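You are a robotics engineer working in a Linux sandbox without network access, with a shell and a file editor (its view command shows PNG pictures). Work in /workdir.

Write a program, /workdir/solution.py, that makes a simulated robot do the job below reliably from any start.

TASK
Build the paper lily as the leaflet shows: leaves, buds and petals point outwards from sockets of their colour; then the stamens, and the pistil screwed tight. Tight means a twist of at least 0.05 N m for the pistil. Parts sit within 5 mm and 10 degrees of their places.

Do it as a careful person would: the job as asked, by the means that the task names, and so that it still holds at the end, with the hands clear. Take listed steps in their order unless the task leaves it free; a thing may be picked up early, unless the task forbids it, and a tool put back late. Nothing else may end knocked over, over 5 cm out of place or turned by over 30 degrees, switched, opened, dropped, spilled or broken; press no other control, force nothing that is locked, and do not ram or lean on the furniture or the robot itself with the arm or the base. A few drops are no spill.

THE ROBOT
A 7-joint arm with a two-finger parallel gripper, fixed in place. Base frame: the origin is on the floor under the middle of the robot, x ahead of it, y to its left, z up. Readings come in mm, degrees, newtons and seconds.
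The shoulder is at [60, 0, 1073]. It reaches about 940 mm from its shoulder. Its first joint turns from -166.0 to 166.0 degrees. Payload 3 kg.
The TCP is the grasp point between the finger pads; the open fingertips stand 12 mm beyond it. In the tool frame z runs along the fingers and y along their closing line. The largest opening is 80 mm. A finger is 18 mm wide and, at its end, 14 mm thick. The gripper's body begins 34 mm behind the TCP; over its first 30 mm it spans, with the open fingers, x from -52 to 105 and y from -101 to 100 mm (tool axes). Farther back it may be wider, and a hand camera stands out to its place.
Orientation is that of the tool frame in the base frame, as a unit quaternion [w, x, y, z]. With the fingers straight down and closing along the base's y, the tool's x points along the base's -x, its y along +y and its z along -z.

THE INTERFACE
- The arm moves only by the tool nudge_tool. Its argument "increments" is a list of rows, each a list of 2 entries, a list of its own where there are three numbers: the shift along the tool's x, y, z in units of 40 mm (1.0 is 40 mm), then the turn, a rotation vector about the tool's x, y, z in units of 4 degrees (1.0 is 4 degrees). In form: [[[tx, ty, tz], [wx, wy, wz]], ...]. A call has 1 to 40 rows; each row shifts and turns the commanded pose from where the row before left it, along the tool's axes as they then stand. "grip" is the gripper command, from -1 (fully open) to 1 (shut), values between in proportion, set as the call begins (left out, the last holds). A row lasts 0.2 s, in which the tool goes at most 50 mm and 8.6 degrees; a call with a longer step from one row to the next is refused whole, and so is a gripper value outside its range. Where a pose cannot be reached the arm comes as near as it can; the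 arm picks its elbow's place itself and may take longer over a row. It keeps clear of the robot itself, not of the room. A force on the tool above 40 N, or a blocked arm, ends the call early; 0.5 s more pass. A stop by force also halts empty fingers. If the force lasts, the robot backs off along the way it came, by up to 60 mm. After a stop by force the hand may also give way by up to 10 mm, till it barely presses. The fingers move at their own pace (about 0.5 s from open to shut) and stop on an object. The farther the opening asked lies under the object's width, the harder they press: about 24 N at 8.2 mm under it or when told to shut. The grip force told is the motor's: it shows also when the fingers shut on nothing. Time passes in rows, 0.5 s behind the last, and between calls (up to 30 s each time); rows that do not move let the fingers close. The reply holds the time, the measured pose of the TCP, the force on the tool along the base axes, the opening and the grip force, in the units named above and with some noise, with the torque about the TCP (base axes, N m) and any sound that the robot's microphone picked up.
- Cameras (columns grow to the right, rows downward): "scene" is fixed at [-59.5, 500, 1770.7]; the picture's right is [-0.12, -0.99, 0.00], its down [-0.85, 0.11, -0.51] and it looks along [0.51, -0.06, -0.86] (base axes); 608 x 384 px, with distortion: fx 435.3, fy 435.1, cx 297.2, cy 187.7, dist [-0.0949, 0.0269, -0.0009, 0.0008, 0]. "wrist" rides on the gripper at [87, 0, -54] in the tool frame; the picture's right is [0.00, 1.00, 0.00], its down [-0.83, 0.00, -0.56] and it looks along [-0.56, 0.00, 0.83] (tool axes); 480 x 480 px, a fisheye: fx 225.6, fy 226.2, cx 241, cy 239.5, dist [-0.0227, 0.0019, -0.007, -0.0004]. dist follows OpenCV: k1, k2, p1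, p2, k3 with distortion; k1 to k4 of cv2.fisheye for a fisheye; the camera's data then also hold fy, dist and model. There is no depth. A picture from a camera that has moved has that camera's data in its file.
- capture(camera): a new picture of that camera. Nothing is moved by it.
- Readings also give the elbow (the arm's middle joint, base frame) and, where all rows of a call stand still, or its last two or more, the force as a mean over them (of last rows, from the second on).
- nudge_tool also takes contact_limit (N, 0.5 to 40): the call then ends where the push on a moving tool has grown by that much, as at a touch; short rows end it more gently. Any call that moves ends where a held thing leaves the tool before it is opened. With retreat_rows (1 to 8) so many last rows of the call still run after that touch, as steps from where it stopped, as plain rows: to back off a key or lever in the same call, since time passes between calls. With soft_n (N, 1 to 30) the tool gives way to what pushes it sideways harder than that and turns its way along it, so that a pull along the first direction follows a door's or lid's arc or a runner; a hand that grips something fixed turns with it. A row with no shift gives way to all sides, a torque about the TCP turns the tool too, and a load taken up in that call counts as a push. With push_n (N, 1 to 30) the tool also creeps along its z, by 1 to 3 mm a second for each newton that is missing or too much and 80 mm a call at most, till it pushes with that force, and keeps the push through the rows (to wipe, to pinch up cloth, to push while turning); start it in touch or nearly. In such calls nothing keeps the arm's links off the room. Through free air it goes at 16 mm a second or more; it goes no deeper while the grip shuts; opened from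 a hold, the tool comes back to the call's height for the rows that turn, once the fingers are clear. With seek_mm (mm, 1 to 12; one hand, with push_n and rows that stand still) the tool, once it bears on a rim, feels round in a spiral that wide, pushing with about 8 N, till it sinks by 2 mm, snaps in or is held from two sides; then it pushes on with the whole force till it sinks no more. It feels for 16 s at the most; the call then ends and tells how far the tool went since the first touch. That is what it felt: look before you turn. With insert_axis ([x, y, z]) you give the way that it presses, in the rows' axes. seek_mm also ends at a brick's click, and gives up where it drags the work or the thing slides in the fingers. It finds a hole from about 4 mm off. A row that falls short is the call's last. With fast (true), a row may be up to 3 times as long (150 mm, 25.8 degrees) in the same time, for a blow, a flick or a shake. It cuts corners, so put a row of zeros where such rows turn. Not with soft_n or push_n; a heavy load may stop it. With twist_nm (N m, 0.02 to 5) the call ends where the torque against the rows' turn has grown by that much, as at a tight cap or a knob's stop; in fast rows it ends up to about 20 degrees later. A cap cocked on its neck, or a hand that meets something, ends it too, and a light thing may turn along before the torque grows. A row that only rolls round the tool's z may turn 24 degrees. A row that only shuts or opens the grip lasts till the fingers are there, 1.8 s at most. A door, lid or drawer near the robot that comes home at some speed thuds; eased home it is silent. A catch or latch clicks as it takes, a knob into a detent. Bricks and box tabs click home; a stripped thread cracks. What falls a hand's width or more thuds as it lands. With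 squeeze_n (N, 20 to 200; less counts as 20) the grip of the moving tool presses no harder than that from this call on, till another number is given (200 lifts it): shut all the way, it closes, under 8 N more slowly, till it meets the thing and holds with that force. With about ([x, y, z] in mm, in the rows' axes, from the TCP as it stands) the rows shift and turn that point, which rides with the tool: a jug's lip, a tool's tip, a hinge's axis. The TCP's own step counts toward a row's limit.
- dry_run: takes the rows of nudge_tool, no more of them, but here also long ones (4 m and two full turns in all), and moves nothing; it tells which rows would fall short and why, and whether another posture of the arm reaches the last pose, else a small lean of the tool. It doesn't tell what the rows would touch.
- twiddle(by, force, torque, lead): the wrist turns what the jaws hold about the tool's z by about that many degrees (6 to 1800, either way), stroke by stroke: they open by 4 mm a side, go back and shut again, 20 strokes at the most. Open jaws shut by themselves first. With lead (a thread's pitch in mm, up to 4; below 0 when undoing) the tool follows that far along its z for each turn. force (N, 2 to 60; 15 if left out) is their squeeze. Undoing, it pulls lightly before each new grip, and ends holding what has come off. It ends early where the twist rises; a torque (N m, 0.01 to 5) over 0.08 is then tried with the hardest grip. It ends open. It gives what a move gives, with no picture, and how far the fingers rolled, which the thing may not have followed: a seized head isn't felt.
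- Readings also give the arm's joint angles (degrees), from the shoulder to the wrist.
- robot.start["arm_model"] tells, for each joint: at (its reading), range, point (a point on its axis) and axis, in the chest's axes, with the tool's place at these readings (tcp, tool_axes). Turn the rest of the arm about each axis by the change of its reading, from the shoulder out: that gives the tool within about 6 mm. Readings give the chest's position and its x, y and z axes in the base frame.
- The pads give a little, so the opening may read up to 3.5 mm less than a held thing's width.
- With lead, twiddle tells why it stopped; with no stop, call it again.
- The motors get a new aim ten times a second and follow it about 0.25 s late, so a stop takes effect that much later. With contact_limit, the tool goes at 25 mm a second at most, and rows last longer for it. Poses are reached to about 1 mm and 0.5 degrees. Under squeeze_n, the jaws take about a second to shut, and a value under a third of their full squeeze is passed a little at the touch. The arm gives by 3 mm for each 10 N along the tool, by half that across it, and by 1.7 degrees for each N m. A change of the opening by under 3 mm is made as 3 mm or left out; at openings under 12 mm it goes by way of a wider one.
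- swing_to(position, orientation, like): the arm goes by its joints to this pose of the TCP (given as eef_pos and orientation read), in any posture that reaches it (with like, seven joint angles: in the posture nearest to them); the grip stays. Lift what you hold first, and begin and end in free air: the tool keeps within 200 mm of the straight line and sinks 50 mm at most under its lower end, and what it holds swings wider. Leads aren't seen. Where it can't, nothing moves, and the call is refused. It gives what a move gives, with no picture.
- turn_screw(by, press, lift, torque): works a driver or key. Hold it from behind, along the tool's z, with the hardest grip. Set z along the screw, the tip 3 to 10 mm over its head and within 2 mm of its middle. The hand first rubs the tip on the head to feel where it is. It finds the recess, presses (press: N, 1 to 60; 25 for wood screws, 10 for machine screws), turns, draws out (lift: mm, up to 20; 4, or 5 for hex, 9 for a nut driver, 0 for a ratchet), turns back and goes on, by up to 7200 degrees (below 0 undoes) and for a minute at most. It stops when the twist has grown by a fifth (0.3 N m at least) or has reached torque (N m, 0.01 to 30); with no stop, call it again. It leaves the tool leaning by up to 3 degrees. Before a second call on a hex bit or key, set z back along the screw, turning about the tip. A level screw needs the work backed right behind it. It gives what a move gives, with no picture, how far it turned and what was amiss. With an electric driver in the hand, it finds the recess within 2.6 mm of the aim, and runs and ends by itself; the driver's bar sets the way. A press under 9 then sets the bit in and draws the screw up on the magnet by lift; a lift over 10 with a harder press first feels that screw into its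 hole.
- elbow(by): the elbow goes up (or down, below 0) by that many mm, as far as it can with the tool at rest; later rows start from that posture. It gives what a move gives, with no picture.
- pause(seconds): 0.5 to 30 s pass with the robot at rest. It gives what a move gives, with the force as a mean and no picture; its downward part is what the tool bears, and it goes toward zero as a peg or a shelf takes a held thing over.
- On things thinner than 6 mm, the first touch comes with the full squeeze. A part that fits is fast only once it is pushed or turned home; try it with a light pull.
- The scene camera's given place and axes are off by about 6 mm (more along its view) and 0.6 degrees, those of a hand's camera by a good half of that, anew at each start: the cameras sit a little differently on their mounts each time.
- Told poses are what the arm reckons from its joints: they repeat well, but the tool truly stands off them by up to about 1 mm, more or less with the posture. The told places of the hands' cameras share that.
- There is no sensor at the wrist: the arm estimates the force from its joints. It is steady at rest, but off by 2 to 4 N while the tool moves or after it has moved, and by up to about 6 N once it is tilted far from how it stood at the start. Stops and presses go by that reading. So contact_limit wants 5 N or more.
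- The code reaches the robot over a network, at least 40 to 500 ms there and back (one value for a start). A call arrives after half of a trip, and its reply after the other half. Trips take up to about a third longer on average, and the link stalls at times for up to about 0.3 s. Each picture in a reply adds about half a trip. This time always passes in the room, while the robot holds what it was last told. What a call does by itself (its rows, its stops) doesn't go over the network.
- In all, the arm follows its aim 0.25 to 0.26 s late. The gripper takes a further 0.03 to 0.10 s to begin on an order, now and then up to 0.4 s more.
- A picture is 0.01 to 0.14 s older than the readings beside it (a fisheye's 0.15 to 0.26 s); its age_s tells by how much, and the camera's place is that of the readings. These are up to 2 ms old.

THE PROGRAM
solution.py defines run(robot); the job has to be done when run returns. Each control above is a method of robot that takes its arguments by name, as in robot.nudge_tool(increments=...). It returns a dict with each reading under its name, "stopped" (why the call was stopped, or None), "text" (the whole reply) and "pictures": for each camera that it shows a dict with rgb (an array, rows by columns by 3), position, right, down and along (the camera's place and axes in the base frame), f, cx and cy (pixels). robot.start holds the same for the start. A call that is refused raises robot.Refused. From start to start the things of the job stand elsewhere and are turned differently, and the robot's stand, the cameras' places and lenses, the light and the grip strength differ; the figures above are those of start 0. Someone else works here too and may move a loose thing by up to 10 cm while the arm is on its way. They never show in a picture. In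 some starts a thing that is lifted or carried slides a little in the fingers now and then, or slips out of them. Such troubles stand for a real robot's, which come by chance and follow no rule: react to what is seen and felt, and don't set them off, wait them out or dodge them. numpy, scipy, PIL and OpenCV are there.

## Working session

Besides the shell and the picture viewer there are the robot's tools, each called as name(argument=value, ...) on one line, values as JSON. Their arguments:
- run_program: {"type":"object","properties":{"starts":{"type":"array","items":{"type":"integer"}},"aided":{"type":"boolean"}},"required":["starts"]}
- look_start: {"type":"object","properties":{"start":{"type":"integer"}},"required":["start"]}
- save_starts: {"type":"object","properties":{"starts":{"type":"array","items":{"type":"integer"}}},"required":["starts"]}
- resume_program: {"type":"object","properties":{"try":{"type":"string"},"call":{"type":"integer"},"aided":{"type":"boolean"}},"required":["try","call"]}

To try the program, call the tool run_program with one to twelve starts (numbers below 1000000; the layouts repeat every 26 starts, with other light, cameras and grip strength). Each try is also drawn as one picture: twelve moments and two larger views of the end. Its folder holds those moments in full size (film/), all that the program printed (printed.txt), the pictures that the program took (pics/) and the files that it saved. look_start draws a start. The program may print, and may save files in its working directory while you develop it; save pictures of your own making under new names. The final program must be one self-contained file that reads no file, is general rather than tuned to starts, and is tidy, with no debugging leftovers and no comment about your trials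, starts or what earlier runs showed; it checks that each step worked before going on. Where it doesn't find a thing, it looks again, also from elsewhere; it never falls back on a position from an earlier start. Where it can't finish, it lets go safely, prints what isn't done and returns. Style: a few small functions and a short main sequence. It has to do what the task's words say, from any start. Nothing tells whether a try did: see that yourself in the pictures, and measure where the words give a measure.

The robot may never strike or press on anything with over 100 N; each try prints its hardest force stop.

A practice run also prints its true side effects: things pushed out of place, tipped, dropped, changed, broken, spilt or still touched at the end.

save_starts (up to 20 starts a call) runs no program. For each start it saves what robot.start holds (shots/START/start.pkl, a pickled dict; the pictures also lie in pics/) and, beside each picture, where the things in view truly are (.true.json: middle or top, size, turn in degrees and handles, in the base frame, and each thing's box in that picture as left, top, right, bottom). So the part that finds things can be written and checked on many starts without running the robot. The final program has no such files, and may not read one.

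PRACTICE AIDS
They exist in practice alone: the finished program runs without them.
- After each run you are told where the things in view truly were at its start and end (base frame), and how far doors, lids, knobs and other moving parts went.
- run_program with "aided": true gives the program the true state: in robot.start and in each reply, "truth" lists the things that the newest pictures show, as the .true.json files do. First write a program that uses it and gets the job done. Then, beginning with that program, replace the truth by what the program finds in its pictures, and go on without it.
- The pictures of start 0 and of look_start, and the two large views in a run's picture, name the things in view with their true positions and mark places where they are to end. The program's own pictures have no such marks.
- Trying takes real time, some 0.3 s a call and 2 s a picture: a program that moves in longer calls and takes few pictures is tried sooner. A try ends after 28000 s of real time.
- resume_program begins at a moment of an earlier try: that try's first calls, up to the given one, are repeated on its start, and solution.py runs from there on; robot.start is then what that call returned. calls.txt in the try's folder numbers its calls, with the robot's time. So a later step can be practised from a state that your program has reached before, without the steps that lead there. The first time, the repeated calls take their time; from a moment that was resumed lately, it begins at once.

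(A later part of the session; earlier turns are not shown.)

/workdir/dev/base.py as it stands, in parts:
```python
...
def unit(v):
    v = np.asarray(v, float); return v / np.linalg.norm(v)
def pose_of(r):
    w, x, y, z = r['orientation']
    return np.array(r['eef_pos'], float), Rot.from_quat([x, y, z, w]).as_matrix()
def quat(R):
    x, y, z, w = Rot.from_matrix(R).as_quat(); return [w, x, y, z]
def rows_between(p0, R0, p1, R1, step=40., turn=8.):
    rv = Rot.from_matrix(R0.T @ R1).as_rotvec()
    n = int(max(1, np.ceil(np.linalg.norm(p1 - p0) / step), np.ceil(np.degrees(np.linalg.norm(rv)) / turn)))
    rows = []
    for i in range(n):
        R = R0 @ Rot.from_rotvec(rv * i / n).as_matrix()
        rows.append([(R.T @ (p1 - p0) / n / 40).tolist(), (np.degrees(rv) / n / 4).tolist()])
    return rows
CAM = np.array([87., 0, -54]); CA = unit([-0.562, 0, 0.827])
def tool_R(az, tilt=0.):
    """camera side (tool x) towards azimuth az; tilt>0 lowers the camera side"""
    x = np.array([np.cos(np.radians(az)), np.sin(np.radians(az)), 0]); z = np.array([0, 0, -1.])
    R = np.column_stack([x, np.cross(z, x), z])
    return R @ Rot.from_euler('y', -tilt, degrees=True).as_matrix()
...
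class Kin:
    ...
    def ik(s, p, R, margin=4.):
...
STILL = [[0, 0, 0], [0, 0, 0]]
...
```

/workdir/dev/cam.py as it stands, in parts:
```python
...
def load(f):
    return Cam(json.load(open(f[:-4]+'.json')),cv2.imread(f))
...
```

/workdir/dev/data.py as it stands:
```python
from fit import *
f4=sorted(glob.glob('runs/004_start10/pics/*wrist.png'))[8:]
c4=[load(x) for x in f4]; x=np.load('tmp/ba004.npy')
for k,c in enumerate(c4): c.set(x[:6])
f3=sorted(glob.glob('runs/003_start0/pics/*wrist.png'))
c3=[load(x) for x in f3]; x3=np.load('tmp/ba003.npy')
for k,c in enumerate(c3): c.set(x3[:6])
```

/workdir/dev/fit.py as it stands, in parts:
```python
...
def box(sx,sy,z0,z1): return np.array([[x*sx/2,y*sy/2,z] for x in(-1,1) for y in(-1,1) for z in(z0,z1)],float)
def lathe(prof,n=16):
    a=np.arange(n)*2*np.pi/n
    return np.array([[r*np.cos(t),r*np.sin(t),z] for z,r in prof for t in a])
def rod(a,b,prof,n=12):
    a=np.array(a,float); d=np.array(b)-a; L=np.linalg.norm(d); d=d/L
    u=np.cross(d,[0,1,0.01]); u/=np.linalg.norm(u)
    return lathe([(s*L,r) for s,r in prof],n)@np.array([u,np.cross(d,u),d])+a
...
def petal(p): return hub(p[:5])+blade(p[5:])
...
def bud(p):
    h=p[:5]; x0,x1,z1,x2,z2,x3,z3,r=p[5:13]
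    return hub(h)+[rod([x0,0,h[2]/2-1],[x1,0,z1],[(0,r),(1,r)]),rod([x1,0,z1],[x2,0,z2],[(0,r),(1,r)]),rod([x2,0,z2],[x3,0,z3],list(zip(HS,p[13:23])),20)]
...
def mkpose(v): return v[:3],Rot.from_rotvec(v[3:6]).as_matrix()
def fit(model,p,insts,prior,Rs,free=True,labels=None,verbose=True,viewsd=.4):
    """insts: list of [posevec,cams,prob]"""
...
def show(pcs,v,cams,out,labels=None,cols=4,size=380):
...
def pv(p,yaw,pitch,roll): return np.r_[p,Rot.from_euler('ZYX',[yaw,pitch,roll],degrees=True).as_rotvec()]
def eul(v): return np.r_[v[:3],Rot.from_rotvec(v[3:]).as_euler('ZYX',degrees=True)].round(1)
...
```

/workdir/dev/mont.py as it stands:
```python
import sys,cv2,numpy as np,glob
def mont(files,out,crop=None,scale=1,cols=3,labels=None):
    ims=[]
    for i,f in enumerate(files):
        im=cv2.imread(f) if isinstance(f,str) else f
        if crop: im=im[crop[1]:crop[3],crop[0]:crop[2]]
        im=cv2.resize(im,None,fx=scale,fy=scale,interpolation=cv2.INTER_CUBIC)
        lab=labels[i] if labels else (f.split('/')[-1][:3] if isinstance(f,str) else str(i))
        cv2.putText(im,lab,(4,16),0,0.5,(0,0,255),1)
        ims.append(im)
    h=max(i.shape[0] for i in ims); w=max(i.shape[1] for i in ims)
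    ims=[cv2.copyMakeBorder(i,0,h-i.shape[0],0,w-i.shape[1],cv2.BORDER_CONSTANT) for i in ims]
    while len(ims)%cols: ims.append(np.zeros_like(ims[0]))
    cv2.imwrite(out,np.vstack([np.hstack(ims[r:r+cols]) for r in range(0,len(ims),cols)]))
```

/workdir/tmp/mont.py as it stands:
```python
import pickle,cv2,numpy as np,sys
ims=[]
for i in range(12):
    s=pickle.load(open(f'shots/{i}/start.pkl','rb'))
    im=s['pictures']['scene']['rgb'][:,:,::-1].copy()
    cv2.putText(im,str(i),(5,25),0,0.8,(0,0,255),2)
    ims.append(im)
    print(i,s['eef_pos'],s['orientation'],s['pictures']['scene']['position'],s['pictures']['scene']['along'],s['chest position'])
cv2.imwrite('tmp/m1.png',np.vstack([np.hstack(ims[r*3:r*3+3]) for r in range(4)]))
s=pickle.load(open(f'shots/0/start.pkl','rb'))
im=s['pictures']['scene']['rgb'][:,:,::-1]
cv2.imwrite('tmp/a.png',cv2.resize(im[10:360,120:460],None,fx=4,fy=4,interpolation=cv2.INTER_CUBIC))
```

```bash
cd /workdir; cat > tmp/t.py <<'E'
from data import *
import pickle
def frame(c,peg,tip):
    z=np.array(c)-peg; z/=np.linalg.norm(z); x=np.array(tip)-c; y=np.cross(z,x); y/=np.linalg.norm(y)
    R=np.column_stack([np.cross(y,z),y,z]); print((R.T@x).round(1)); return np.r_[c,Rot.from_matrix(R).as_rotvec()]
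def prior(p,p0):
    w=p[12:22]; k=p[22:32]
    return np.r_[(p[:5]-p0[:5])/1,(p[5:7]-p0[5:7])/2,(p[11]-.35)/.1,np.diff(np.r_[k/(w+2)],1)/.03,(p[10]-p0[10])/30,(p[1]-p[0])/.1]
wp=np.array([.2,.36,.55,.77,.93,1,.95,.8,.58,.3])
H=[9.5,9.5,9,6.4,10]
M={}
for name,v,cams,prob,L,a0,a1,W in (('leaf',frame([374,492.5,754.8],[371.4,489.4,740.5],[450.6,569.7,741.8]),c4[24:30],greenish,110,32,-48,15.5),
   ('pink',frame([247.1,393.3,754.4],[243.5,396.3,740.9],[326,340,742]),c4[18:24],rosy,98,38,-58,22),
   ('red',frame([476.1,258,751.8],[466.9,263.6,743.6],[468.1,163.8,741.6]),c4[9:15],rosy,100,50,-68,26)):
    w=np.maximum(W*wp,4); p=np.r_[H,4,3,L,a0,a1,0,.35,w,w*.25]
    I=[[v,cams,prob]]
    fit(petal,p,I,prior,[10,8,6],free=False)
    p=fit(petal,p,I,prior,[8,6,5,4,3,3,2,2,1.5,1.5])
    V=np.vstack(petal(p)); print(name,p.round(1).tolist(),eul(I[0][0]),np.ptp(V,axis=0).round(1), ((V.max(0)+V.min(0))/2@mkpose(I[0][0])[1].T+I[0][0][:3]).round(1))
    M[name]=(p,I[0][0]); M[name+'im']=show(petal(p),I[0][0],cams,None,size=290)
mont(M['leafim']+M['pinkim']+M['redim'],'tmp/a.png',cols=6)
pickle.dump({k:v for k,v in M.items() if not k.endswith('im')},open('tmp/M.pkl','wb'))
E
time ./py tmp/t.py
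```

```text
[108.2   0.   17. ]
[94.  -0.  19.4]
[91.1 -0.  27.4]
med err 1.227 in1 0.42 shift rms 0.19
med err 0.327 in1 0.9 shift rms 0.19
leaf [8.7, 8.9, 6.2, 6.0, 10.5, 4.5, 0.6, 106.9, 11.6, 26.4, -46.7, 0.4, 4.3, 7.6, 10.4, 13.3, 15.0, 15.4, 14.0, 11.3, 7.9, 3.7, 3.0, 4.8, 6.7, 7.3, 8.7, 9.6, 9.3, 5.8, 4.4, 2.6] [374.  492.5 754.8  45.1  16.8   0. ] [113.6  30.8  39.2] [410.6 529.3 745.4]
med err 1.223 in1 0.44 shift rms 0.19
med err 0.314 in1 0.92 shift rms 0.23
pink [8.5, 8.5, 6.4, 5.8, 10.9, 2.3, 0.7, 97.0, 29.8, -28.6, -10.2, 0.3, 2.4, 8.3, 13.1, 17.7, 21.6, 22.9, 20.8, 17.1, 12.4, 6.5, 0.7, 1.5, 2.5, 3.1, 3.2, 5.2, 5.0, 3.3, 2.5, 1.3] [ 2.475e+02  3.932e+02  7.545e+02 -3.390e+01  2.000e+01  5.000e-01] [99.6 45.8 39.9] [284.7 368.2 744.5]
med err 1.341 in1 0.39 shift rms 0.18
med err 0.298 in1 0.92 shift rms 0.22
red [8.6, 8.5, 6.3, 5.8, 10.8, 3.0, 0.8, 96.3, 34.5, 4.0, -60.6, 0.2, 4.0, 8.9, 14.1, 19.4, 24.3, 27.1, 25.1, 20.4, 15.1, 7.7, 1.1, 2.2, 3.8, 5.1, 5.6, 7.5, 8.3, 5.8, 4.0, 2.3] [ 476.3  257.7  752.2 -106.7   18.7  -44.1] [95.7 54.2 50.5] [471.2 213.4 745.9]
real	0m3.386s
user	0m3.277s
sys	0m0.086s
```

View /workdir/tmp/a.png

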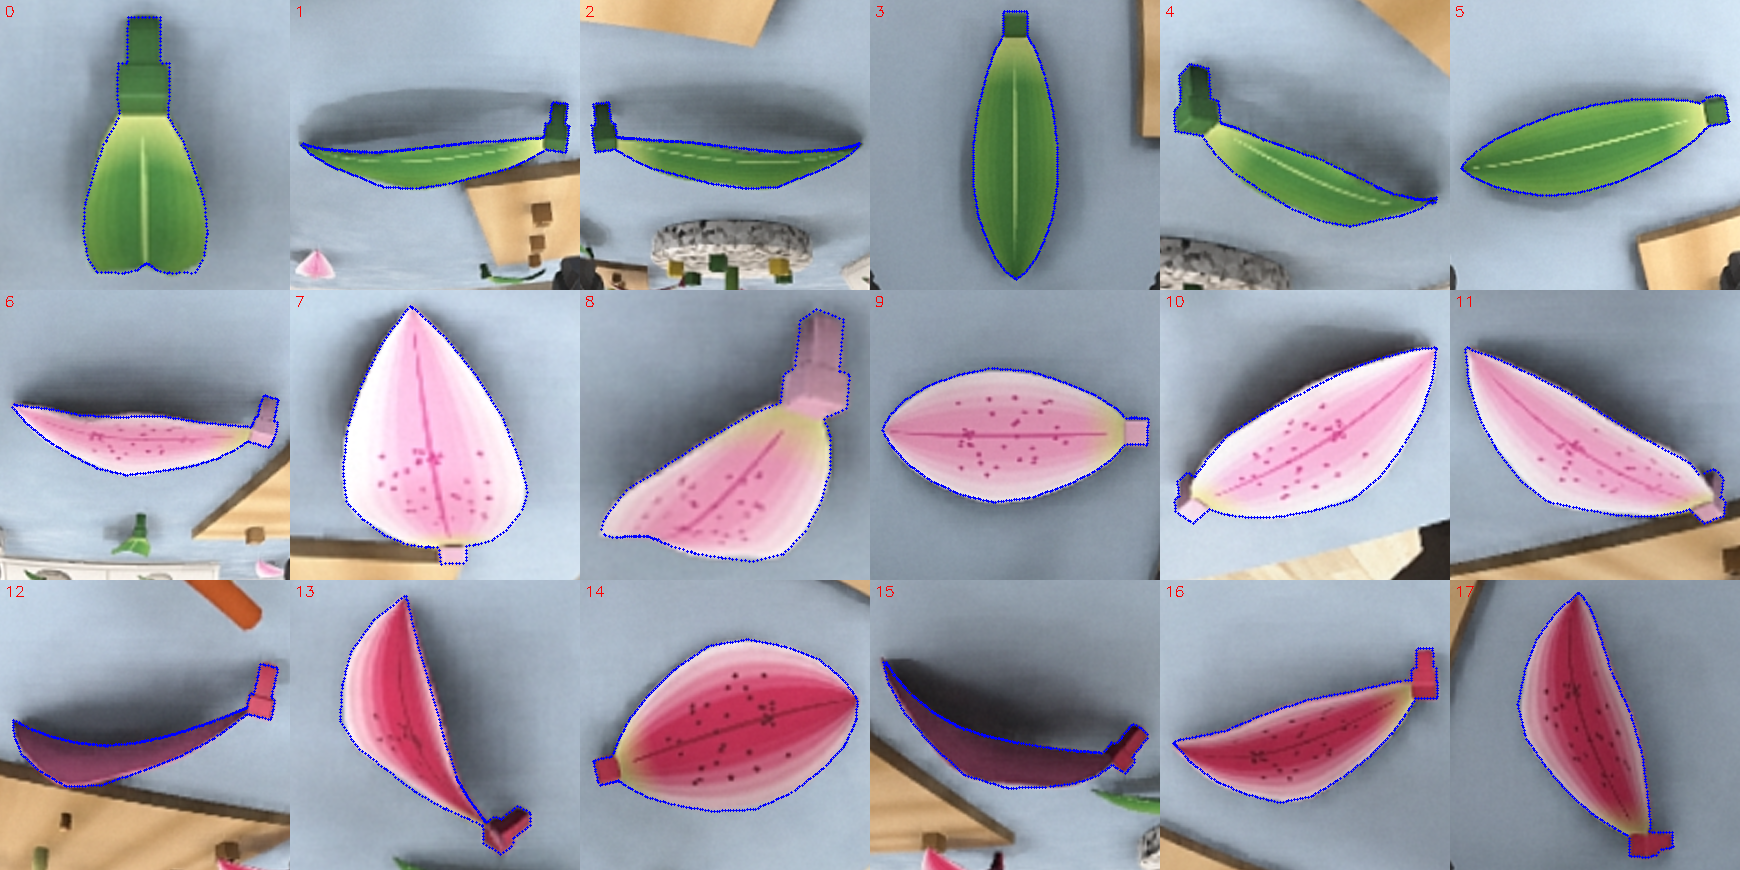

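```bash
cd /workdir; cat > tmp/t.py <<'E'
from data import *
import pickle
M=pickle.load(open('tmp/M.pkl','rb'))
ims=[]
# bud
v=pv([607.7,41.7,764.2],47,4,0)
p=np.r_[8.6,8.6,6.2,5.9,10.8, 1,9,10.5,32,18,83,34,2.2, 2,4.5,6.8,8.4,9,8.8,7.6,5.8,3.5,.8]
I=[[v,[c4[k] for k in (1,2,3,4,5,6,7)],greenish]]
pr=lambda p,p0: np.r_[(p[:5]-p0[:5])/.05,(p[5:]-p0[5:])/4]
fit(bud,p,I,pr,[6,5],free=False); p=fit(bud,p,I,pr,[6,5,4,3,3,2,2,1.5,1.5])
V=np.vstack(bud(p)); print('bud',p.round(1).tolist(),eul(I[0][0]),np.ptp(V,axis=0).round(1), ((V.max(0)+V.min(0))/2@mkpose(I[0][0])[1].T+I[0][0][:3]).round(1))
M['bud']=(p,I[0][0]); ims+=show(bud(p),I[0][0],I[0][1][:6],None,size=290)
def rz(a): return Rot.from_euler('z',a,degrees=True).as_matrix()
def stamen(p):
    r,h,rf,ra,za,la,rr,r0=p
    o=[lathe([(0,r),(h,r)])]
    for k in range(6):
        o+=[rod([r0,0,h-1],[ra,0,za],[(0,rf),(1,rf)],8)@rz(60*k).T,(lathe([(-la,rr),(la,rr)],12)[:,[0,2,1]]+[ra,0,za])@rz(60*k).T]
    return o
I=[[pv([387,273,740],-122,0,0),c4[15:18],None],[pv([489,275,740],25,0,0),c3[14:17],None]]
p=np.array([6.5,13,.9,21,50,6,2,5]); lab=[1]+[1,2]*6
best=None
for dy in (0,30):
    J=[[pv([387,273,740],-122+dy,0,0),c4[15:18],None],[pv([489,275,740],25+dy,0,0),c3[14:17],None]]
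    fit(stamen,p,J,None,[3,2],free=False,labels=lab)
    print([eul(j[0]) for j in J])
I=[[pv([387,273,740],-122,0,0),c4[15:18],None],[pv([489,275,740],25,0,0),c3[14:17],None]]
p=fit(stamen,p,I,lambda p,p0:(p-p0)/3,[3,3,2,2,1.5,1.5],labels=lab); print('stamen',p.round(1),[eul(j[0]) for j in I])
ims+=show(stamen(p),I[0][0],I[0][1],None,lab,size=290)+show(stamen(p),I[1][0],I[1][1],None,lab,size=290)
def pistil(p):
    r0,h0,h1,r1,h2,h3,h4,h5,rk,rt,e=p
    k=lathe([(h2,r1),(h3,rk),(h4,rk),(h5,rt)],24); a=np.arctan2(k[:,1],k[:,0]); k[24:,:2]*=(1+e*np.cos(3*a[24:]))[:,None]
    return [lathe([(0,r0),(h0,r0),(h1,r1)]),lathe([(h0,r1),(h3,r1)]),k]
I=[[pv([594,101,749],-133,0,0),[c4[k] for k in (0,1,2,3,4,5,6,7,8)],greenish],[pv([663,140,749],-138,0,0),c3[17:20],greenish]]
p=np.array([4.7,13,16,2.9,53,56,66,68,8,6,.05])
p=fit(pistil,p,I,lambda p,p0:(p-p0)/3,[3,3,2,2,1.5,1.5]); print('pistil',p.round(2),[eul(j[0]) for j in I])
ims+=show(pistil(p),I[0][0],[c4[k] for k in (0,3,4,5,8)],None,size=290)+show(pistil(p),I[1][0],c3[17:18],None,size=290)
def stand(p):
    w,rb,zb,zs,rp,zp,rr,zr,zd,rd,rc,zc,rs,zt,rst=p
    o=[(box(w,w,zb,zs)+[rb,0,0])@rz(a).T for a in (90,210,330,30,150)]
    o+=[(box(w,w,zd,zp)+[rp,0,0])@rz(a).T for a in (90,210,330)]+[(box(w,w,zd,zr)+[rr,0,0])@rz(a).T for a in (30,150,270)]
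    return o+[lathe([(zb,rst),(zd-10,rst)]),lathe([(zd-3,rd),(zd,rd)],32),lathe([(zd,rc),(zc,rc)]),lathe([(zc,rs),(zt,rs)])]
lab=[1]*3+[2]*2+[3]*3+[4]*3+[1,1,1,5]
I=[[pv([568,431,740],70,0,0),c4[30:34],None],[pv([544,403,740],-45,0,0),c3[1:7],None]]
p=np.array([10.5,48,20,30,21,105,18,111,93,29,7,110,2.7,138,5])
import fit as F
p=fit(stand,p,I,lambda p,p0:(p-p0)/3,[3,2,2,1.5,1.5],labels=lab); print('stand',p.round(2),[eul(j[0]) for j in I])
ims+=show(stand(p),I[0][0],c4[30:34],None,lab,size=290)+show(stand(p),I[1][0],[c3[2],c3[5]],None,lab,size=290)
mont(ims,'tmp/a.png',cols=6); pickle.dump(M,open('tmp/M.pkl','wb'))
E
time ./py tmp/t.py
```

```text
med err 0.466 in1 0.81 shift rms 0.19
med err 0.298 in1 0.92 shift rms 0.25
bud [8.6, 8.6, 6.2, 5.9, 10.8, 0.4, 8.2, 9.5, 31.2, 16.5, 82.8, 33.0, 2.2, 1.2, 3.5, 6.5, 7.7, 8.9, 8.5, 7.9, 5.8, 4.0, 0.8] [607.8  41.8 765.1  47.4   3.7   0.8] [87.3 17.8 49.4] [634.9  71.2 773.4]
med err 0.366 in1 0.88 shift rms 0.17
[array([ 387. ,  273.2,  739.9, -121.9,    0. ,   -0. ]), array([4.888e+02, 2.745e+02, 7.384e+02, 2.480e+01, 1.000e-01, 2.000e-01])]
med err 1.131 in1 0.45 shift rms 0.09
[array([ 3.869e+02,  2.730e+02,  7.398e+02, -9.250e+01, -0.000e+00,
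       -2.000e-01]), array([ 4.889e+02,  2.752e+02,  7.392e+02,  5.520e+01, -1.000e-01,
        4.000e-01])]
med err 0.264 in1 0.92 shift rms 0.19
stamen [ 7.  12.7  1.  21.  49.7  5.9  2.1  4.8] [array([ 3.871e+02,  2.732e+02,  7.402e+02, -1.218e+02,  1.000e-01,
        1.000e-01]), array([ 4.889e+02,  2.741e+02,  7.386e+02,  2.480e+01,  0.000e+00,
       -1.000e-01])]
med err 0.276 in1 0.94 shift rms 0.29
pistil [ 5.1  13.81 18.87  3.02 50.17 55.31 66.01 68.13  7.89  4.52  0.08] [array([ 5.947e+02,  1.009e+02,  7.491e+02, -1.040e+02, -1.000e-01,
        1.000e-01]), array([ 6.629e+02,  1.389e+02,  7.471e+02, -1.112e+02, -1.000e-01,
        1.000e-01])]
med err 0.293 in1 0.88 shift rms 0.15
stand [ 11.36  48.01  20.23  31.65  21.01 104.69  17.91 111.25  92.36  27.89
   8.   111.17   2.67 135.65   5.6 ] [array([ 5.681e+02,  4.304e+02,  7.420e+02,  7.010e+01,  0.000e+00,
       -1.000e-01]), array([ 5.447e+02,  4.024e+02,  7.398e+02, -4.510e+01, -0.000e+00,
       -1.000e-01])]
real	0m4.042s
user	0m3.899s
sys	0m0.111s
```

View /workdir/tmp/a.png

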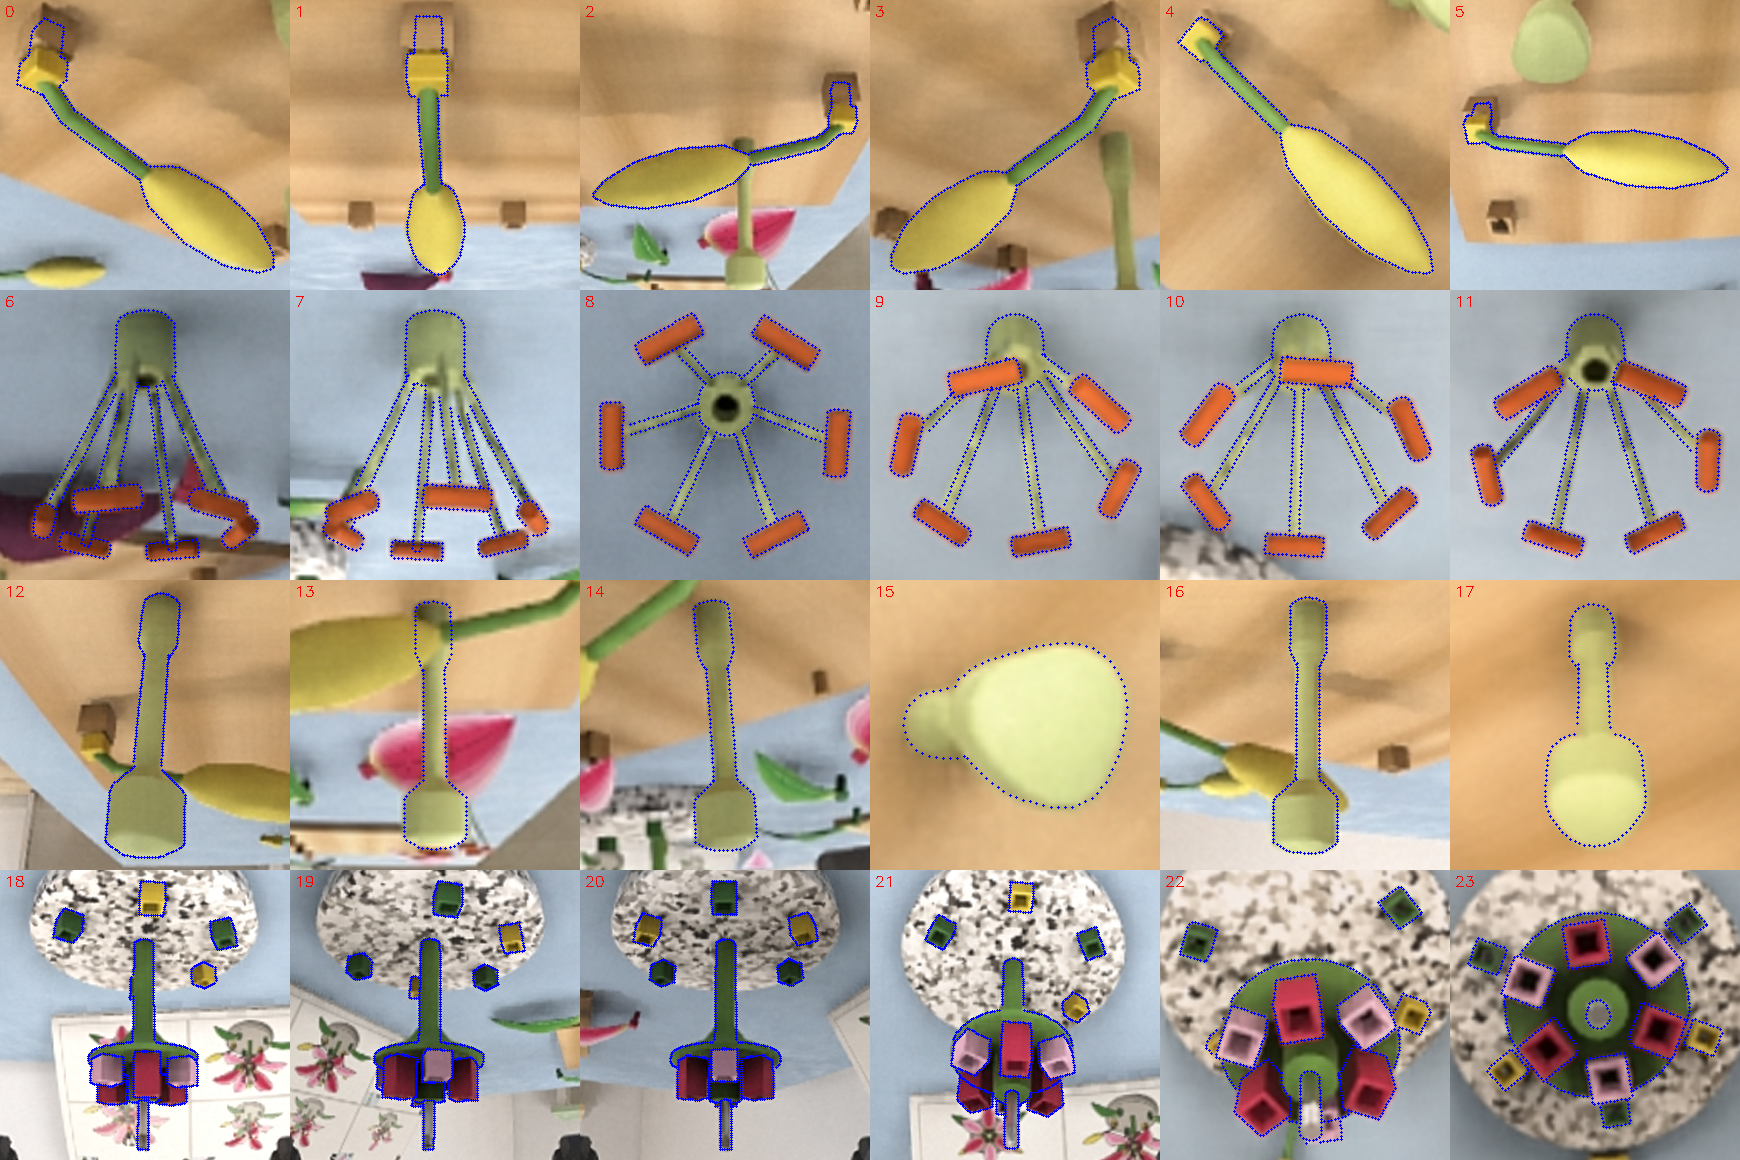

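```bash
cd /workdir; cat > dev/xbase.py <<'E'
def rz(a): return Rot.from_euler('z', a, degrees=True).as_matrix()
def ypr(*a): return Rot.from_euler('ZYX', a, degrees=True).as_matrix()
class A2:
    def __init__(s, robot):
        s.robot = robot; s.r = robot.start; s.p, s.R = pose_of(s.r)
        s.K = Kin(robot.start if 'arm_model' in robot.start else pickle.load(open('/workdir/shots/10/start.pkl','rb')))
    def go(s, p, R=None, still=1, step=40., turn=8., **kw):
        R = s.R if R is None else R; p = np.array(p, float)
        rows = rows_between(s.p, s.R, p, R, step, turn) + [STILL] * still
        while rows:
            s.r = s.robot.nudge_tool(increments=rows[:40], **kw); rows = rows[40:]
            if s.r['stopped']: break
        s.p, s.R = p, R
        if s.r['stopped'] or 'push_n' in kw or 'soft_n' in kw: s.p, s.R = pose_of(s.r)
        if s.r['stopped']: print('  STOP', s.r['stopped'])
        return s.r
    def grip(s, w, **kw):
        s.r = s.robot.nudge_tool(increments=[STILL] * 3, grip=1 - w / 40, **kw); return s.r['opening']
    def over(s, p, R, hi=960):
        if s.p[2] < hi - 1: s.go([s.p[0], s.p[1], hi])
        up = np.array([p[0], p[1], max(hi, p[2])]); q = s.K.ik(up, R)
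        s.r = s.robot.swing_to(position=up.tolist(), orientation=quat(R), like=q.tolist()); s.p, s.R = up, R
    def say(s, tag):
        p, R = pose_of(s.r)
        print(tag, 'p', p.round(1), 'err', (p - s.p).round(1), 'F', s.r['contact_force'], 'open', s.r['opening'], s.r['gripper_force'], 't', s.r['clock'])
    def shot(s, tag, name=None, near=None):
        r = s.robot.capture(camera='wrist'); s.n = getattr(s, 'n', 0) + 1
        T = [(t['name'], t['centre'], t['yaw'], t['tilt']) for t in r.get('truth', []) if name and name in t['name'] and np.linalg.norm(np.array(t['centre']) - s.p) < 110]
        print('shot', s.n, tag, T)
def grasp_pose(c, Rp, side, lean, g):
    """tool pose with the collar at g in the tool frame"""
    R = Rp @ ypr(0, lean, 0) @ tool_R(0 if side > 0 else 180)
    return np.array(c) - R @ g, R
E
cat > dev/e3.py <<'E'
def run(robot):
    a = A2(robot); S = np.array([568., 431, 740]); yaw = 70
    top = S + [0, 0, 138]
    a.grip(0)
    R = tool_R(225)
    for name, q in (('tip', [0, 3, 12]), ('tip edge x7', [9, 3, 12]), ('tip x13', [13.5, 3, 12]),('tip y15', [0, 15, 12]), ('side box', [-42, 0, -42]), ('bracket', [55, 0, -85]), ('camera', [100, 0, -46]), ('body', [0, 70, -34]), ('body x', [23, 60, -34])):
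        p = top - R @ q
        a.go([a.p[0], a.p[1], 1000]); a.go([p[0], p[1], 1000], R); a.go(p + [0, 0, 14], still=3)
        r = a.go(p - [0, 0, 12], step=1.2, contact_limit=5, still=0)
        print(name, 'stud top in tool frame', (R.T @ (top - pose_of(r)[0])).round(1), r['contact_force'])
    # pink petal
    Rp = ypr(-33.9, 20, .5); c = np.array([247.5, 393.2, 754.5])
    a.go([a.p[0], a.p[1], 1000]); a.grip(24)
    p, R = grasp_pose(c, Rp, -1, -10, [-4, 0, 8])
    a.over(p, R); a.go(p - R[:, 2] * 25); a.go(p, step=10, still=2); a.say('at'); a.shot('pre', 'pink')
    a.grip(0); a.say('shut'); a.shot('shut', 'pink'); a.go(p + [0, 0, 60], step=15, still=2); a.say('up'); a.shot('up', 'pink')
    Rs = rz(yaw + 90); seat = S + Rs @ [21, 0, 106.5 + 3.1]
    p, R = grasp_pose(seat, Rs, -1, -10, [-4, 0, 8])
    a.over(p, R); a.go(p + [0, 0, 15], still=3); a.say('above'); a.shot('above', 'pink')
    for h in (11, 8, 6, 4, 2):
        r = a.go(p + [0, 0, h], step=1, contact_limit=5, still=2); a.say(h); a.shot(h, 'pink')
        if r['stopped']: break
    a.grip(16); a.shot('open', 'pink'); a.go(a.p + [0, 0, 30], still=2); a.shot('left', 'pink')
    a.go(a.p + [0, 0, 60], still=2)
E
cat dev/base.py dev/xbase.py dev/e3.py > solution.py
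```

```text
(no output)
```

run_program(starts=[10], aided=true)

```text
start 10: the program ran to its end; ended at 108 s after 60 calls; force stops 0; side effects: none; picture: runs/005_start10/film.png
truly, at the start (base frame, mm): flower stand middle [568.0, 431.0, 809.0], turned 70.0 degrees; paper leaf middle [410.0, 529.0, 745.0], turned 45.0 degrees; paper leaf middle [147.0, 749.0, 745.0], turned 179.0 degrees; paper leaf middle [487.0, 320.0, 745.0], turned -41.0 degrees; paper bud middle [635.0, 71.0, 773.0], turned 47.0 degrees; paper bud middle [797.0, -8.0, 747.0], turned 129.0 degrees; pink petal middle [285.0, 368.0, 745.0], turned -34.0 degrees; pink petal middle [374.0, 830.0, 745.0], turned -77.0 degrees; pink petal middle [154.0, 510.0, 751.0], turned 50.0 degrees; red petal middle [471.0, 214.0, 746.0], turned -107.0 degrees; red petal middle [650.0, 255.0, 756.0], turned -131.0 degrees; red petal middle [884.0, 281.0, 746.0], turned -27.0 degrees; stamen ring middle [387.0, 273.0, 766.0], turned -122.0 degrees; pistil middle [594.0, 101.0, 783.0], turned -133.0 degrees; peg board middle [212.0, 566.0, 750.0], turned -45.0 degrees
truly, at the end (base frame, mm): flower stand middle [568.0, 431.0, 809.0], turned 70.0 degrees; paper leaf middle [410.0, 529.0, 745.0], turned 45.0 degrees; paper leaf middle [147.0, 749.0, 745.0], turned 179.0 degrees; paper leaf middle [487.0, 320.0, 745.0], turned -41.0 degrees; paper bud middle [635.0, 71.0, 773.0], turned 47.0 degrees; paper bud middle [797.0, -8.0, 747.0], turned 129.0 degrees; pink petal middle [526.0, 446.0, 807.0], turned 160.0 degrees; pink petal middle [374.0, 830.0, 745.0], turned -77.0 degrees; pink petal middle [154.0, 510.0, 751.0], turned 50.0 degrees; red petal middle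 [471.0, 214.0, 746.0], turned -107.0 degrees; red petal middle [650.0, 255.0, 756.0], turned -131.0 degrees; red petal middle [884.0, 281.0, 746.0], turned -27.0 degrees; stamen ring middle [387.0, 273.0, 766.0], turned -122.0 degrees; pistil middle [594.0, 101.0, 783.0], turned -133.0 degrees; leaflet middle [647.0, 681.0, 873.0], turned -38.0 degrees; peg board middle [636.0, 124.0, 750.0], turned -43.0 degrees
ol got
tip edge x7 stud top in tool frame [ 9.6  3.4 12.2] [1.6, 0.6, -0.1]
tip x13 stud top in tool frame [13.6  2.7 -0.5] [0.3, -0.6, 1.4]
  STOP stopped in row 15: the force on the tool changed by as much as was asked; the commanded pose now lies on the row's line, as far along as the tool got
tip y15 stud top in tool frame [ 0.  14.4 12.4] [1.8, -0.2, -0.6]
  STOP stopped in row 18: the force on the tool changed by as much as was asked; the commanded pose now lies on the row's line, as far along as the tool got
side box stud top in tool frame [-41.6   0.2 -45. ] [-0.4, -2.3, 0.7]
  STOP stopped in row 9: the force on the tool changed by as much as was asked; the commanded pose now lies on the row's line, as far along as the tool got
bracket stud top in tool frame [ 53.9   0.3 -78. ] [0.2, -1.0, 0.1]
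  STOP stopped in row 22: the force on the tool changed by as much as was asked; the commanded pose now lies on the row's line, as far along as the tool got
camera stud top in tool frame [100.8  -1.  -55.6] [2.3, -1.6, -1.6]
  STOP stopped in row 15: the force on the tool changed by as much as was asked; the commanded pose now lies on the row's line, as far along as the tool got
body stud top in tool frame [ -0.1  70.7 -34.7] [0.0, -1.2, 0.4]
body x stud top in tool frame [ 22.1  60.2 -46.9] [1.0, -0.5, -1.7]
at p [245.  394.5 763.2] err [-0.3 -0.1  0.1] F [1.2, -1.1, -2.0] open 24.0 0.0 t 88.6
shot 1 pre [('pink petal', [285.0, 368.0, 745.0], -34.0, 19)]
shut p [245.1 394.4 763.8] err [-0.2 -0.2  0.7] F [1.2, -1.2, 0.3] open 8.1 30.2 t 90.0
shot 2 shut [('pink petal', [285.0, 367.0, 745.0], -34.0, 19)]
up p [244.9 394.1 823.2] err [-0.4 -0.5  0.1] F [1.1, -1.8, -0.2] open 8.1 30.3 t 91.9
shot 3 up [('pink petal', [285.0, 367.0, 804.0], -34.0, 19)]
above p [553.  436.4 871.8] err [-0.3  0.   0. ] F [1.6, -0.7, -1.7] open 8.1 30.3 t 101.1
shot 4 above [('pink petal', [504.0, 455.0, 871.0], 160.0, 1)]
11 p [552.9 436.5 868. ] err [-0.4  0.1  0.2] F [1.8, 0.4, -0.3] open 8.1 29.8 t 102.9
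shot 5 11 [('pink petal', [504.0, 455.0, 867.0], 160.0, 1)]
  STOP stopped in row 4: the force on the tool changed by as much as was asked; the commanded pose now lies on the row's line, as far along as the tool got
8 p [553.  436.4 868. ] err [0. 0. 0.] F [1.7, 0.0, -0.2] open 8.1 29.6 t 104.3
shot 6 8 [('pink petal', [504.0, 454.0, 867.0], 160.0, 1)]
shot 7 open [('pink petal', [526.0, 446.0, 807.0], 160.0, 79)]
shot 8 left [('pink petal', [526.0, 446.0, 807.0], 160.0, 79)]
```

```bash
cd /workdir; head -5 runs/005_start10/printed.txt; cat > tmp/t.py <<'E'
from data import *
import pickle
M=pickle.load(open('tmp/M.pkl','rb'))
f=sorted(glob.glob('runs/005_start10/pics/*wrist.png'))[1:]
mont(f[:8],'tmp/a.png',crop=(190,265,290,385),scale=4.2,cols=4)
E
./py tmp/t.py
```

```text
  STOP stopped in row 15: the force on the tool changed by as much as was asked; the commanded pose now lies on the row's line, as far along as the tool got
tip stud top in tool frame [-0.2  2.5 12.4] [3.0, -3.1, 0.6]
  STOP stopped in row 14: the force on the tool changed by as much as was asked; the commanded pose now lies on the row's line, as far along as the tool got
tip edge x7 stud top in tool frame [ 9.6  3.4 12.2] [1.6, 0.6, -0.1]
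tip x13 stud top in tool frame [13.6  2.7 -0.5] [0.3, -0.6, 1.4]
```

View /workdir/tmp/a.png

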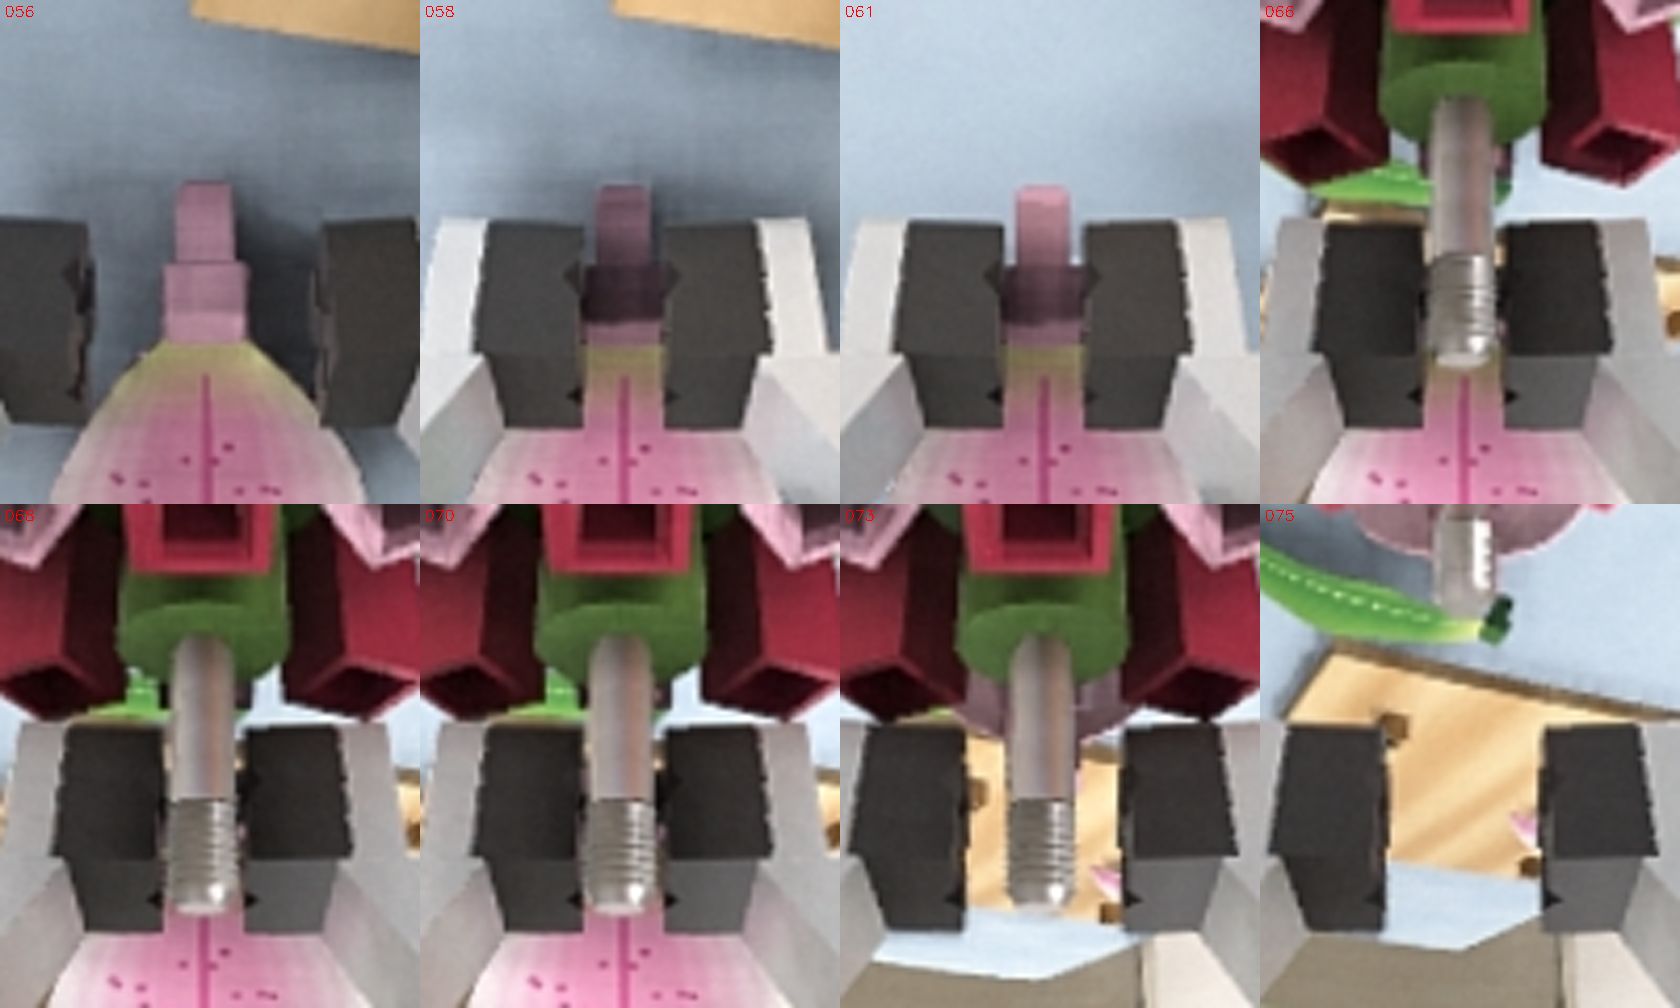

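```bash
cd /workdir; cat > dev/e4.py <<'E'
def run(robot):
    a = A2(robot); S = np.array([568., 431, 740]); yaw = 70
    a.grip(80)
    # camera straight over sockets, close
    for T, az, tilt, d, off in ((S + rz(yaw+150) @ [18, 0, 113], 220, 0, 52, [-.15,0,1]), (S + rz(yaw+90) @ [21, 0, 106], 160, 0, 58, [-.1,0,1]), (np.array([247.5, 393.2, 748]), 146+45, 22, 60, [-.6,0,.8])):
        R = tool_R(az, tilt); p = T - R @ (CAM + unit(off) * d)
        a.over(p, R); a.go(p, still=3); a.shot('close')
    Rp = ypr(-33.9, 20, .5); c = np.array([247.5, 393.2, 754.5])
    a.go([a.p[0], a.p[1], 900]); a.grip(24)
    p, R = grasp_pose(c, Rp, -1, -10, [-4, 0, 8])
    a.over(p, R); a.go(p - R[:, 2] * 25); a.go(p, step=10, still=2); a.say('at')
    a.grip(0); a.go(p + [0, 0, 60], step=15, still=2); a.say('up'); a.shot('up', 'pink')
    Rs = rz(yaw + 90); seat = S + Rs @ [21, 0, 106.5 + 3.1]
    p, R = grasp_pose(seat, Rs, -1, -10, [-4, 0, 8])
    a.over(p, R); a.go(p + [0, 0, 15], still=3); a.say('above'); a.shot('above', 'pink')
    for dx in (0, 1, -1, 2, -2):
      for dy in (0, 1, -1):
        o = Rs @ [dx, dy, 0]
        a.go(p + o + [0, 0, 14], still=2)
        r = a.go(p + o + [0, 0, 3], step=1.5, contact_limit=5, still=0); print(dx, dy, (Rs.T @ (pose_of(r)[0] - p)).round(1))
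        a.go([a.p[0], a.p[1], p[2] + 14])
    a.shot('end', 'pink')
    a.go(p + Rs @ [1.5, 1.5, 13], still=2)
    r = a.go(a.p, still=3, push_n=8, seek_mm=4, insert_axis=(a.R.T @ [0, 0, -1]).tolist()); print(r['text']); print((Rs.T @ (pose_of(r)[0] - p)).round(1))
    a.shot('seek', 'pink')
    a.grip(14); a.shot('open', 'pink'); a.go(a.p + [0, 0, 30], still=2); a.shot('left', 'pink')
E
sed -i "s/print('  STOP', s.r\['stopped'\])/print('  STOP', s.r['stopped'][:75])/" dev/xbase.py
cat dev/base.py dev/xbase.py dev/e4.py > solution.py
```

```text
(no output)
```

run_program(starts=[10], aided=true)

```text
start 10: the program ran to its end; ended at 106 s after 78 calls; force stops 0; side effects: none; picture: runs/006_start10/film.png
truly, at the start (base frame, mm): flower stand middle [568.0, 431.0, 809.0], turned 70.0 degrees; paper leaf middle [410.0, 529.0, 745.0], turned 45.0 degrees; paper leaf middle [147.0, 749.0, 745.0], turned 179.0 degrees; paper leaf middle [487.0, 320.0, 745.0], turned -41.0 degrees; paper bud middle [635.0, 71.0, 773.0], turned 47.0 degrees; paper bud middle [797.0, -8.0, 747.0], turned 129.0 degrees; pink petal middle [285.0, 368.0, 745.0], turned -34.0 degrees; pink petal middle [374.0, 830.0, 745.0], turned -77.0 degrees; pink petal middle [154.0, 510.0, 751.0], turned 50.0 degrees; red petal middle [471.0, 214.0, 746.0], turned -107.0 degrees; red petal middle [650.0, 255.0, 756.0], turned -131.0 degrees; red petal middle [884.0, 281.0, 746.0], turned -27.0 degrees; stamen ring middle [387.0, 273.0, 766.0], turned -122.0 degrees; pistil middle [594.0, 101.0, 783.0], turned -133.0 degrees; peg board middle [212.0, 566.0, 750.0], turned -45.0 degrees
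truly, at the end (base frame, mm): flower stand middle [568.0, 432.0, 809.0], turned 70.0 degrees; paper leaf middle [410.0, 529.0, 745.0], turned 45.0 degrees; paper leaf middle [147.0, 749.0, 745.0], turned 179.0 degrees; paper leaf middle [487.0, 320.0, 745.0], turned -41.0 degrees; paper bud middle [635.0, 71.0, 773.0], turned 47.0 degrees; paper bud middle [797.0, -8.0, 747.0], turned 129.0 degrees; pink petal middle [495.0, 455.0, 756.0], turned 142.0 degrees; pink petal middle [374.0, 830.0, 745.0], turned -77.0 degrees; pink petal middle [154.0, 510.0, 751.0], turned 50.0 degrees; red petal middle [471.0, 214.0, 746.0], turned -107.0 degrees; red petal middle [650.0, 255.0, 756.0], turned -131.0 degrees; red petal middle [884.0, 281.0, 746.0], turned -27.0 degrees; stamen ring middle [387.0, 273.0, 766.0], turned -122.0 degrees; pistil middle [594.0, 101.0, 783.0], turned -133.0 degrees; leaflet middle [647.0, 681.0, 873.0], turned -38.0 degrees; peg board middle [636.0, 124.0, 750.0], turned -43.0 degrees
ink petal', [503.0, 453.0, 872.0], 159.0, 24)]
  STOP stopped in row 6: the force on the tool changed by as much as was asked; th
0 0 [ 0.  -0.1 10.8]
  STOP stopped in row 5: the force on the tool changed by as much as was asked; th
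0 1 [ 0.1  1.2 10.9]
  STOP stopped in row 5: the force on the tool changed by as much as was asked; th
0 -1 [ 0.  -1.1 10.9]
  STOP stopped in row 5: the force on the tool changed by as much as was asked; th
1 0 [ 1.1  0.4 10.8]
  STOP stopped in row 5: the force on the tool changed by as much as was asked; th
1 1 [ 0.8 -0.1 10.9]
  STOP stopped in row 5: the force on the tool changed by as much as was asked; th
1 -1 [ 1.2  0.1 11.1]
  STOP stopped in row 4: the force on the tool changed by as much as was asked; th
-1 0 [-0.6 -0.4 10.8]
  STOP stopped in row 6: the force on the tool changed by as much as was asked; th
-1 1 [-1.9  1.3 10.4]
  STOP stopped in row 6: the force on the tool changed by as much as was asked; th
-1 -1 [-0.2 -1.2 10.9]
  STOP stopped in row 5: the force on the tool changed by as much as was asked; th
2 0 [ 1.5  0.1 11.2]
  STOP stopped in row 4: the force on the tool changed by as much as was asked; th
2 1 [ 2.5  0.2 12.3]
  STOP stopped in row 4: the force on the tool changed by as much as was asked; th
2 -1 [ 1.8 -0.4 12.3]
  STOP stopped in row 4: the force on the tool changed by as much as was asked; th
-2 0 [-1.5 -0.3 11.9]
  STOP stopped in row 7: the force on the tool changed by as much as was asked; th
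-2 1 [-3.5  1.  10.1]
  STOP stopped in row 5: the force on the tool changed by as much as was asked; th
-2 -1 [-0.3 -0.5 11.9]
shot 6 end [('pink petal', [505.0, 454.0, 874.0], 160.0, 8)]
  STOP stopped in row 4: it sank and bears again, or is held from two sides; the c
clock: 103.1
eef_pos: [544.6, 437.1, 859.6]
orientation: [-0.013, 0.981, -0.175, -0.083]
contact_force: [-0.8, -0.1, 0.7]
mean force: [0.18, -0.59, 6.07]
ft_torque: [0.05, 0.06, -0.18]
opening: 7.9
gripper_force: 30.0
joint angles: [35.2, 35.7, 5.9, 98.9, 6.2, 50.7, -123.9]
elbow: [260.0, 151.0, 1282.0]
joints allow a turn about the tool's z of: [270.0, -120.0]
the tool went since the first touch: [-6.9, 1.6, -9.3]
chest position: [-0.0, 0.2, 1072.9]
chest axes: [[1.0, 0.0, 0.0], [0.0, 1.0, 0.0], [0.0, 0.0, 1.0]]
stopped in row 4: it sank and bears again, or is held from two sides; the commanded pose is now the measured one
[8.4 2.3 2.8]
shot 7 seek [('pink petal', [496.0, 455.0, 863.0], 160.0, 8)]
shot 8 open []
shot 9 left []
```

```bash
cd /workdir; head -9 runs/006_start10/printed.txt; cat > tmp/t.py <<'E'
from data import *
import pickle
f=sorted(glob.glob('runs/006_start10/pics/*wrist.png'))[1:]
ims=[cv2.imread(x) for x in f]
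o=[ims[0][60:220,160:320],ims[1][60:220,160:320],ims[2][165:325,160:320]]+[i[250:410,160:320] for i in ims[3:8]]
mont(o,'tmp/a.png',scale=2.7,cols=4)
E
./py tmp/t.py
```

```text
shot 1 close []
shot 2 close []
shot 3 close []
at p [245.3 394.6 763.1] err [-0.  0.  0.] F [2.0, -1.5, -0.5] open 23.5 0.1 t 27.0
up p [245.3 394.8 823.2] err [-0.   0.2  0.1] F [2.2, -0.6, -1.9] open 9.7 29.3 t 30.1
shot 4 up [('pink petal', [287.0, 368.0, 806.0], -36.0, 29)]
above p [552.9 436.4 871.3] err [-0.4  0.  -0.5] F [0.4, -0.7, 0.3] open 9.7 30.3 t 39.2
shot 5 above [('pink petal', [503.0, 453.0, 872.0], 159.0, 24)]
  STOP stopped in row 6: the force on the tool changed by as much as was asked; th
```

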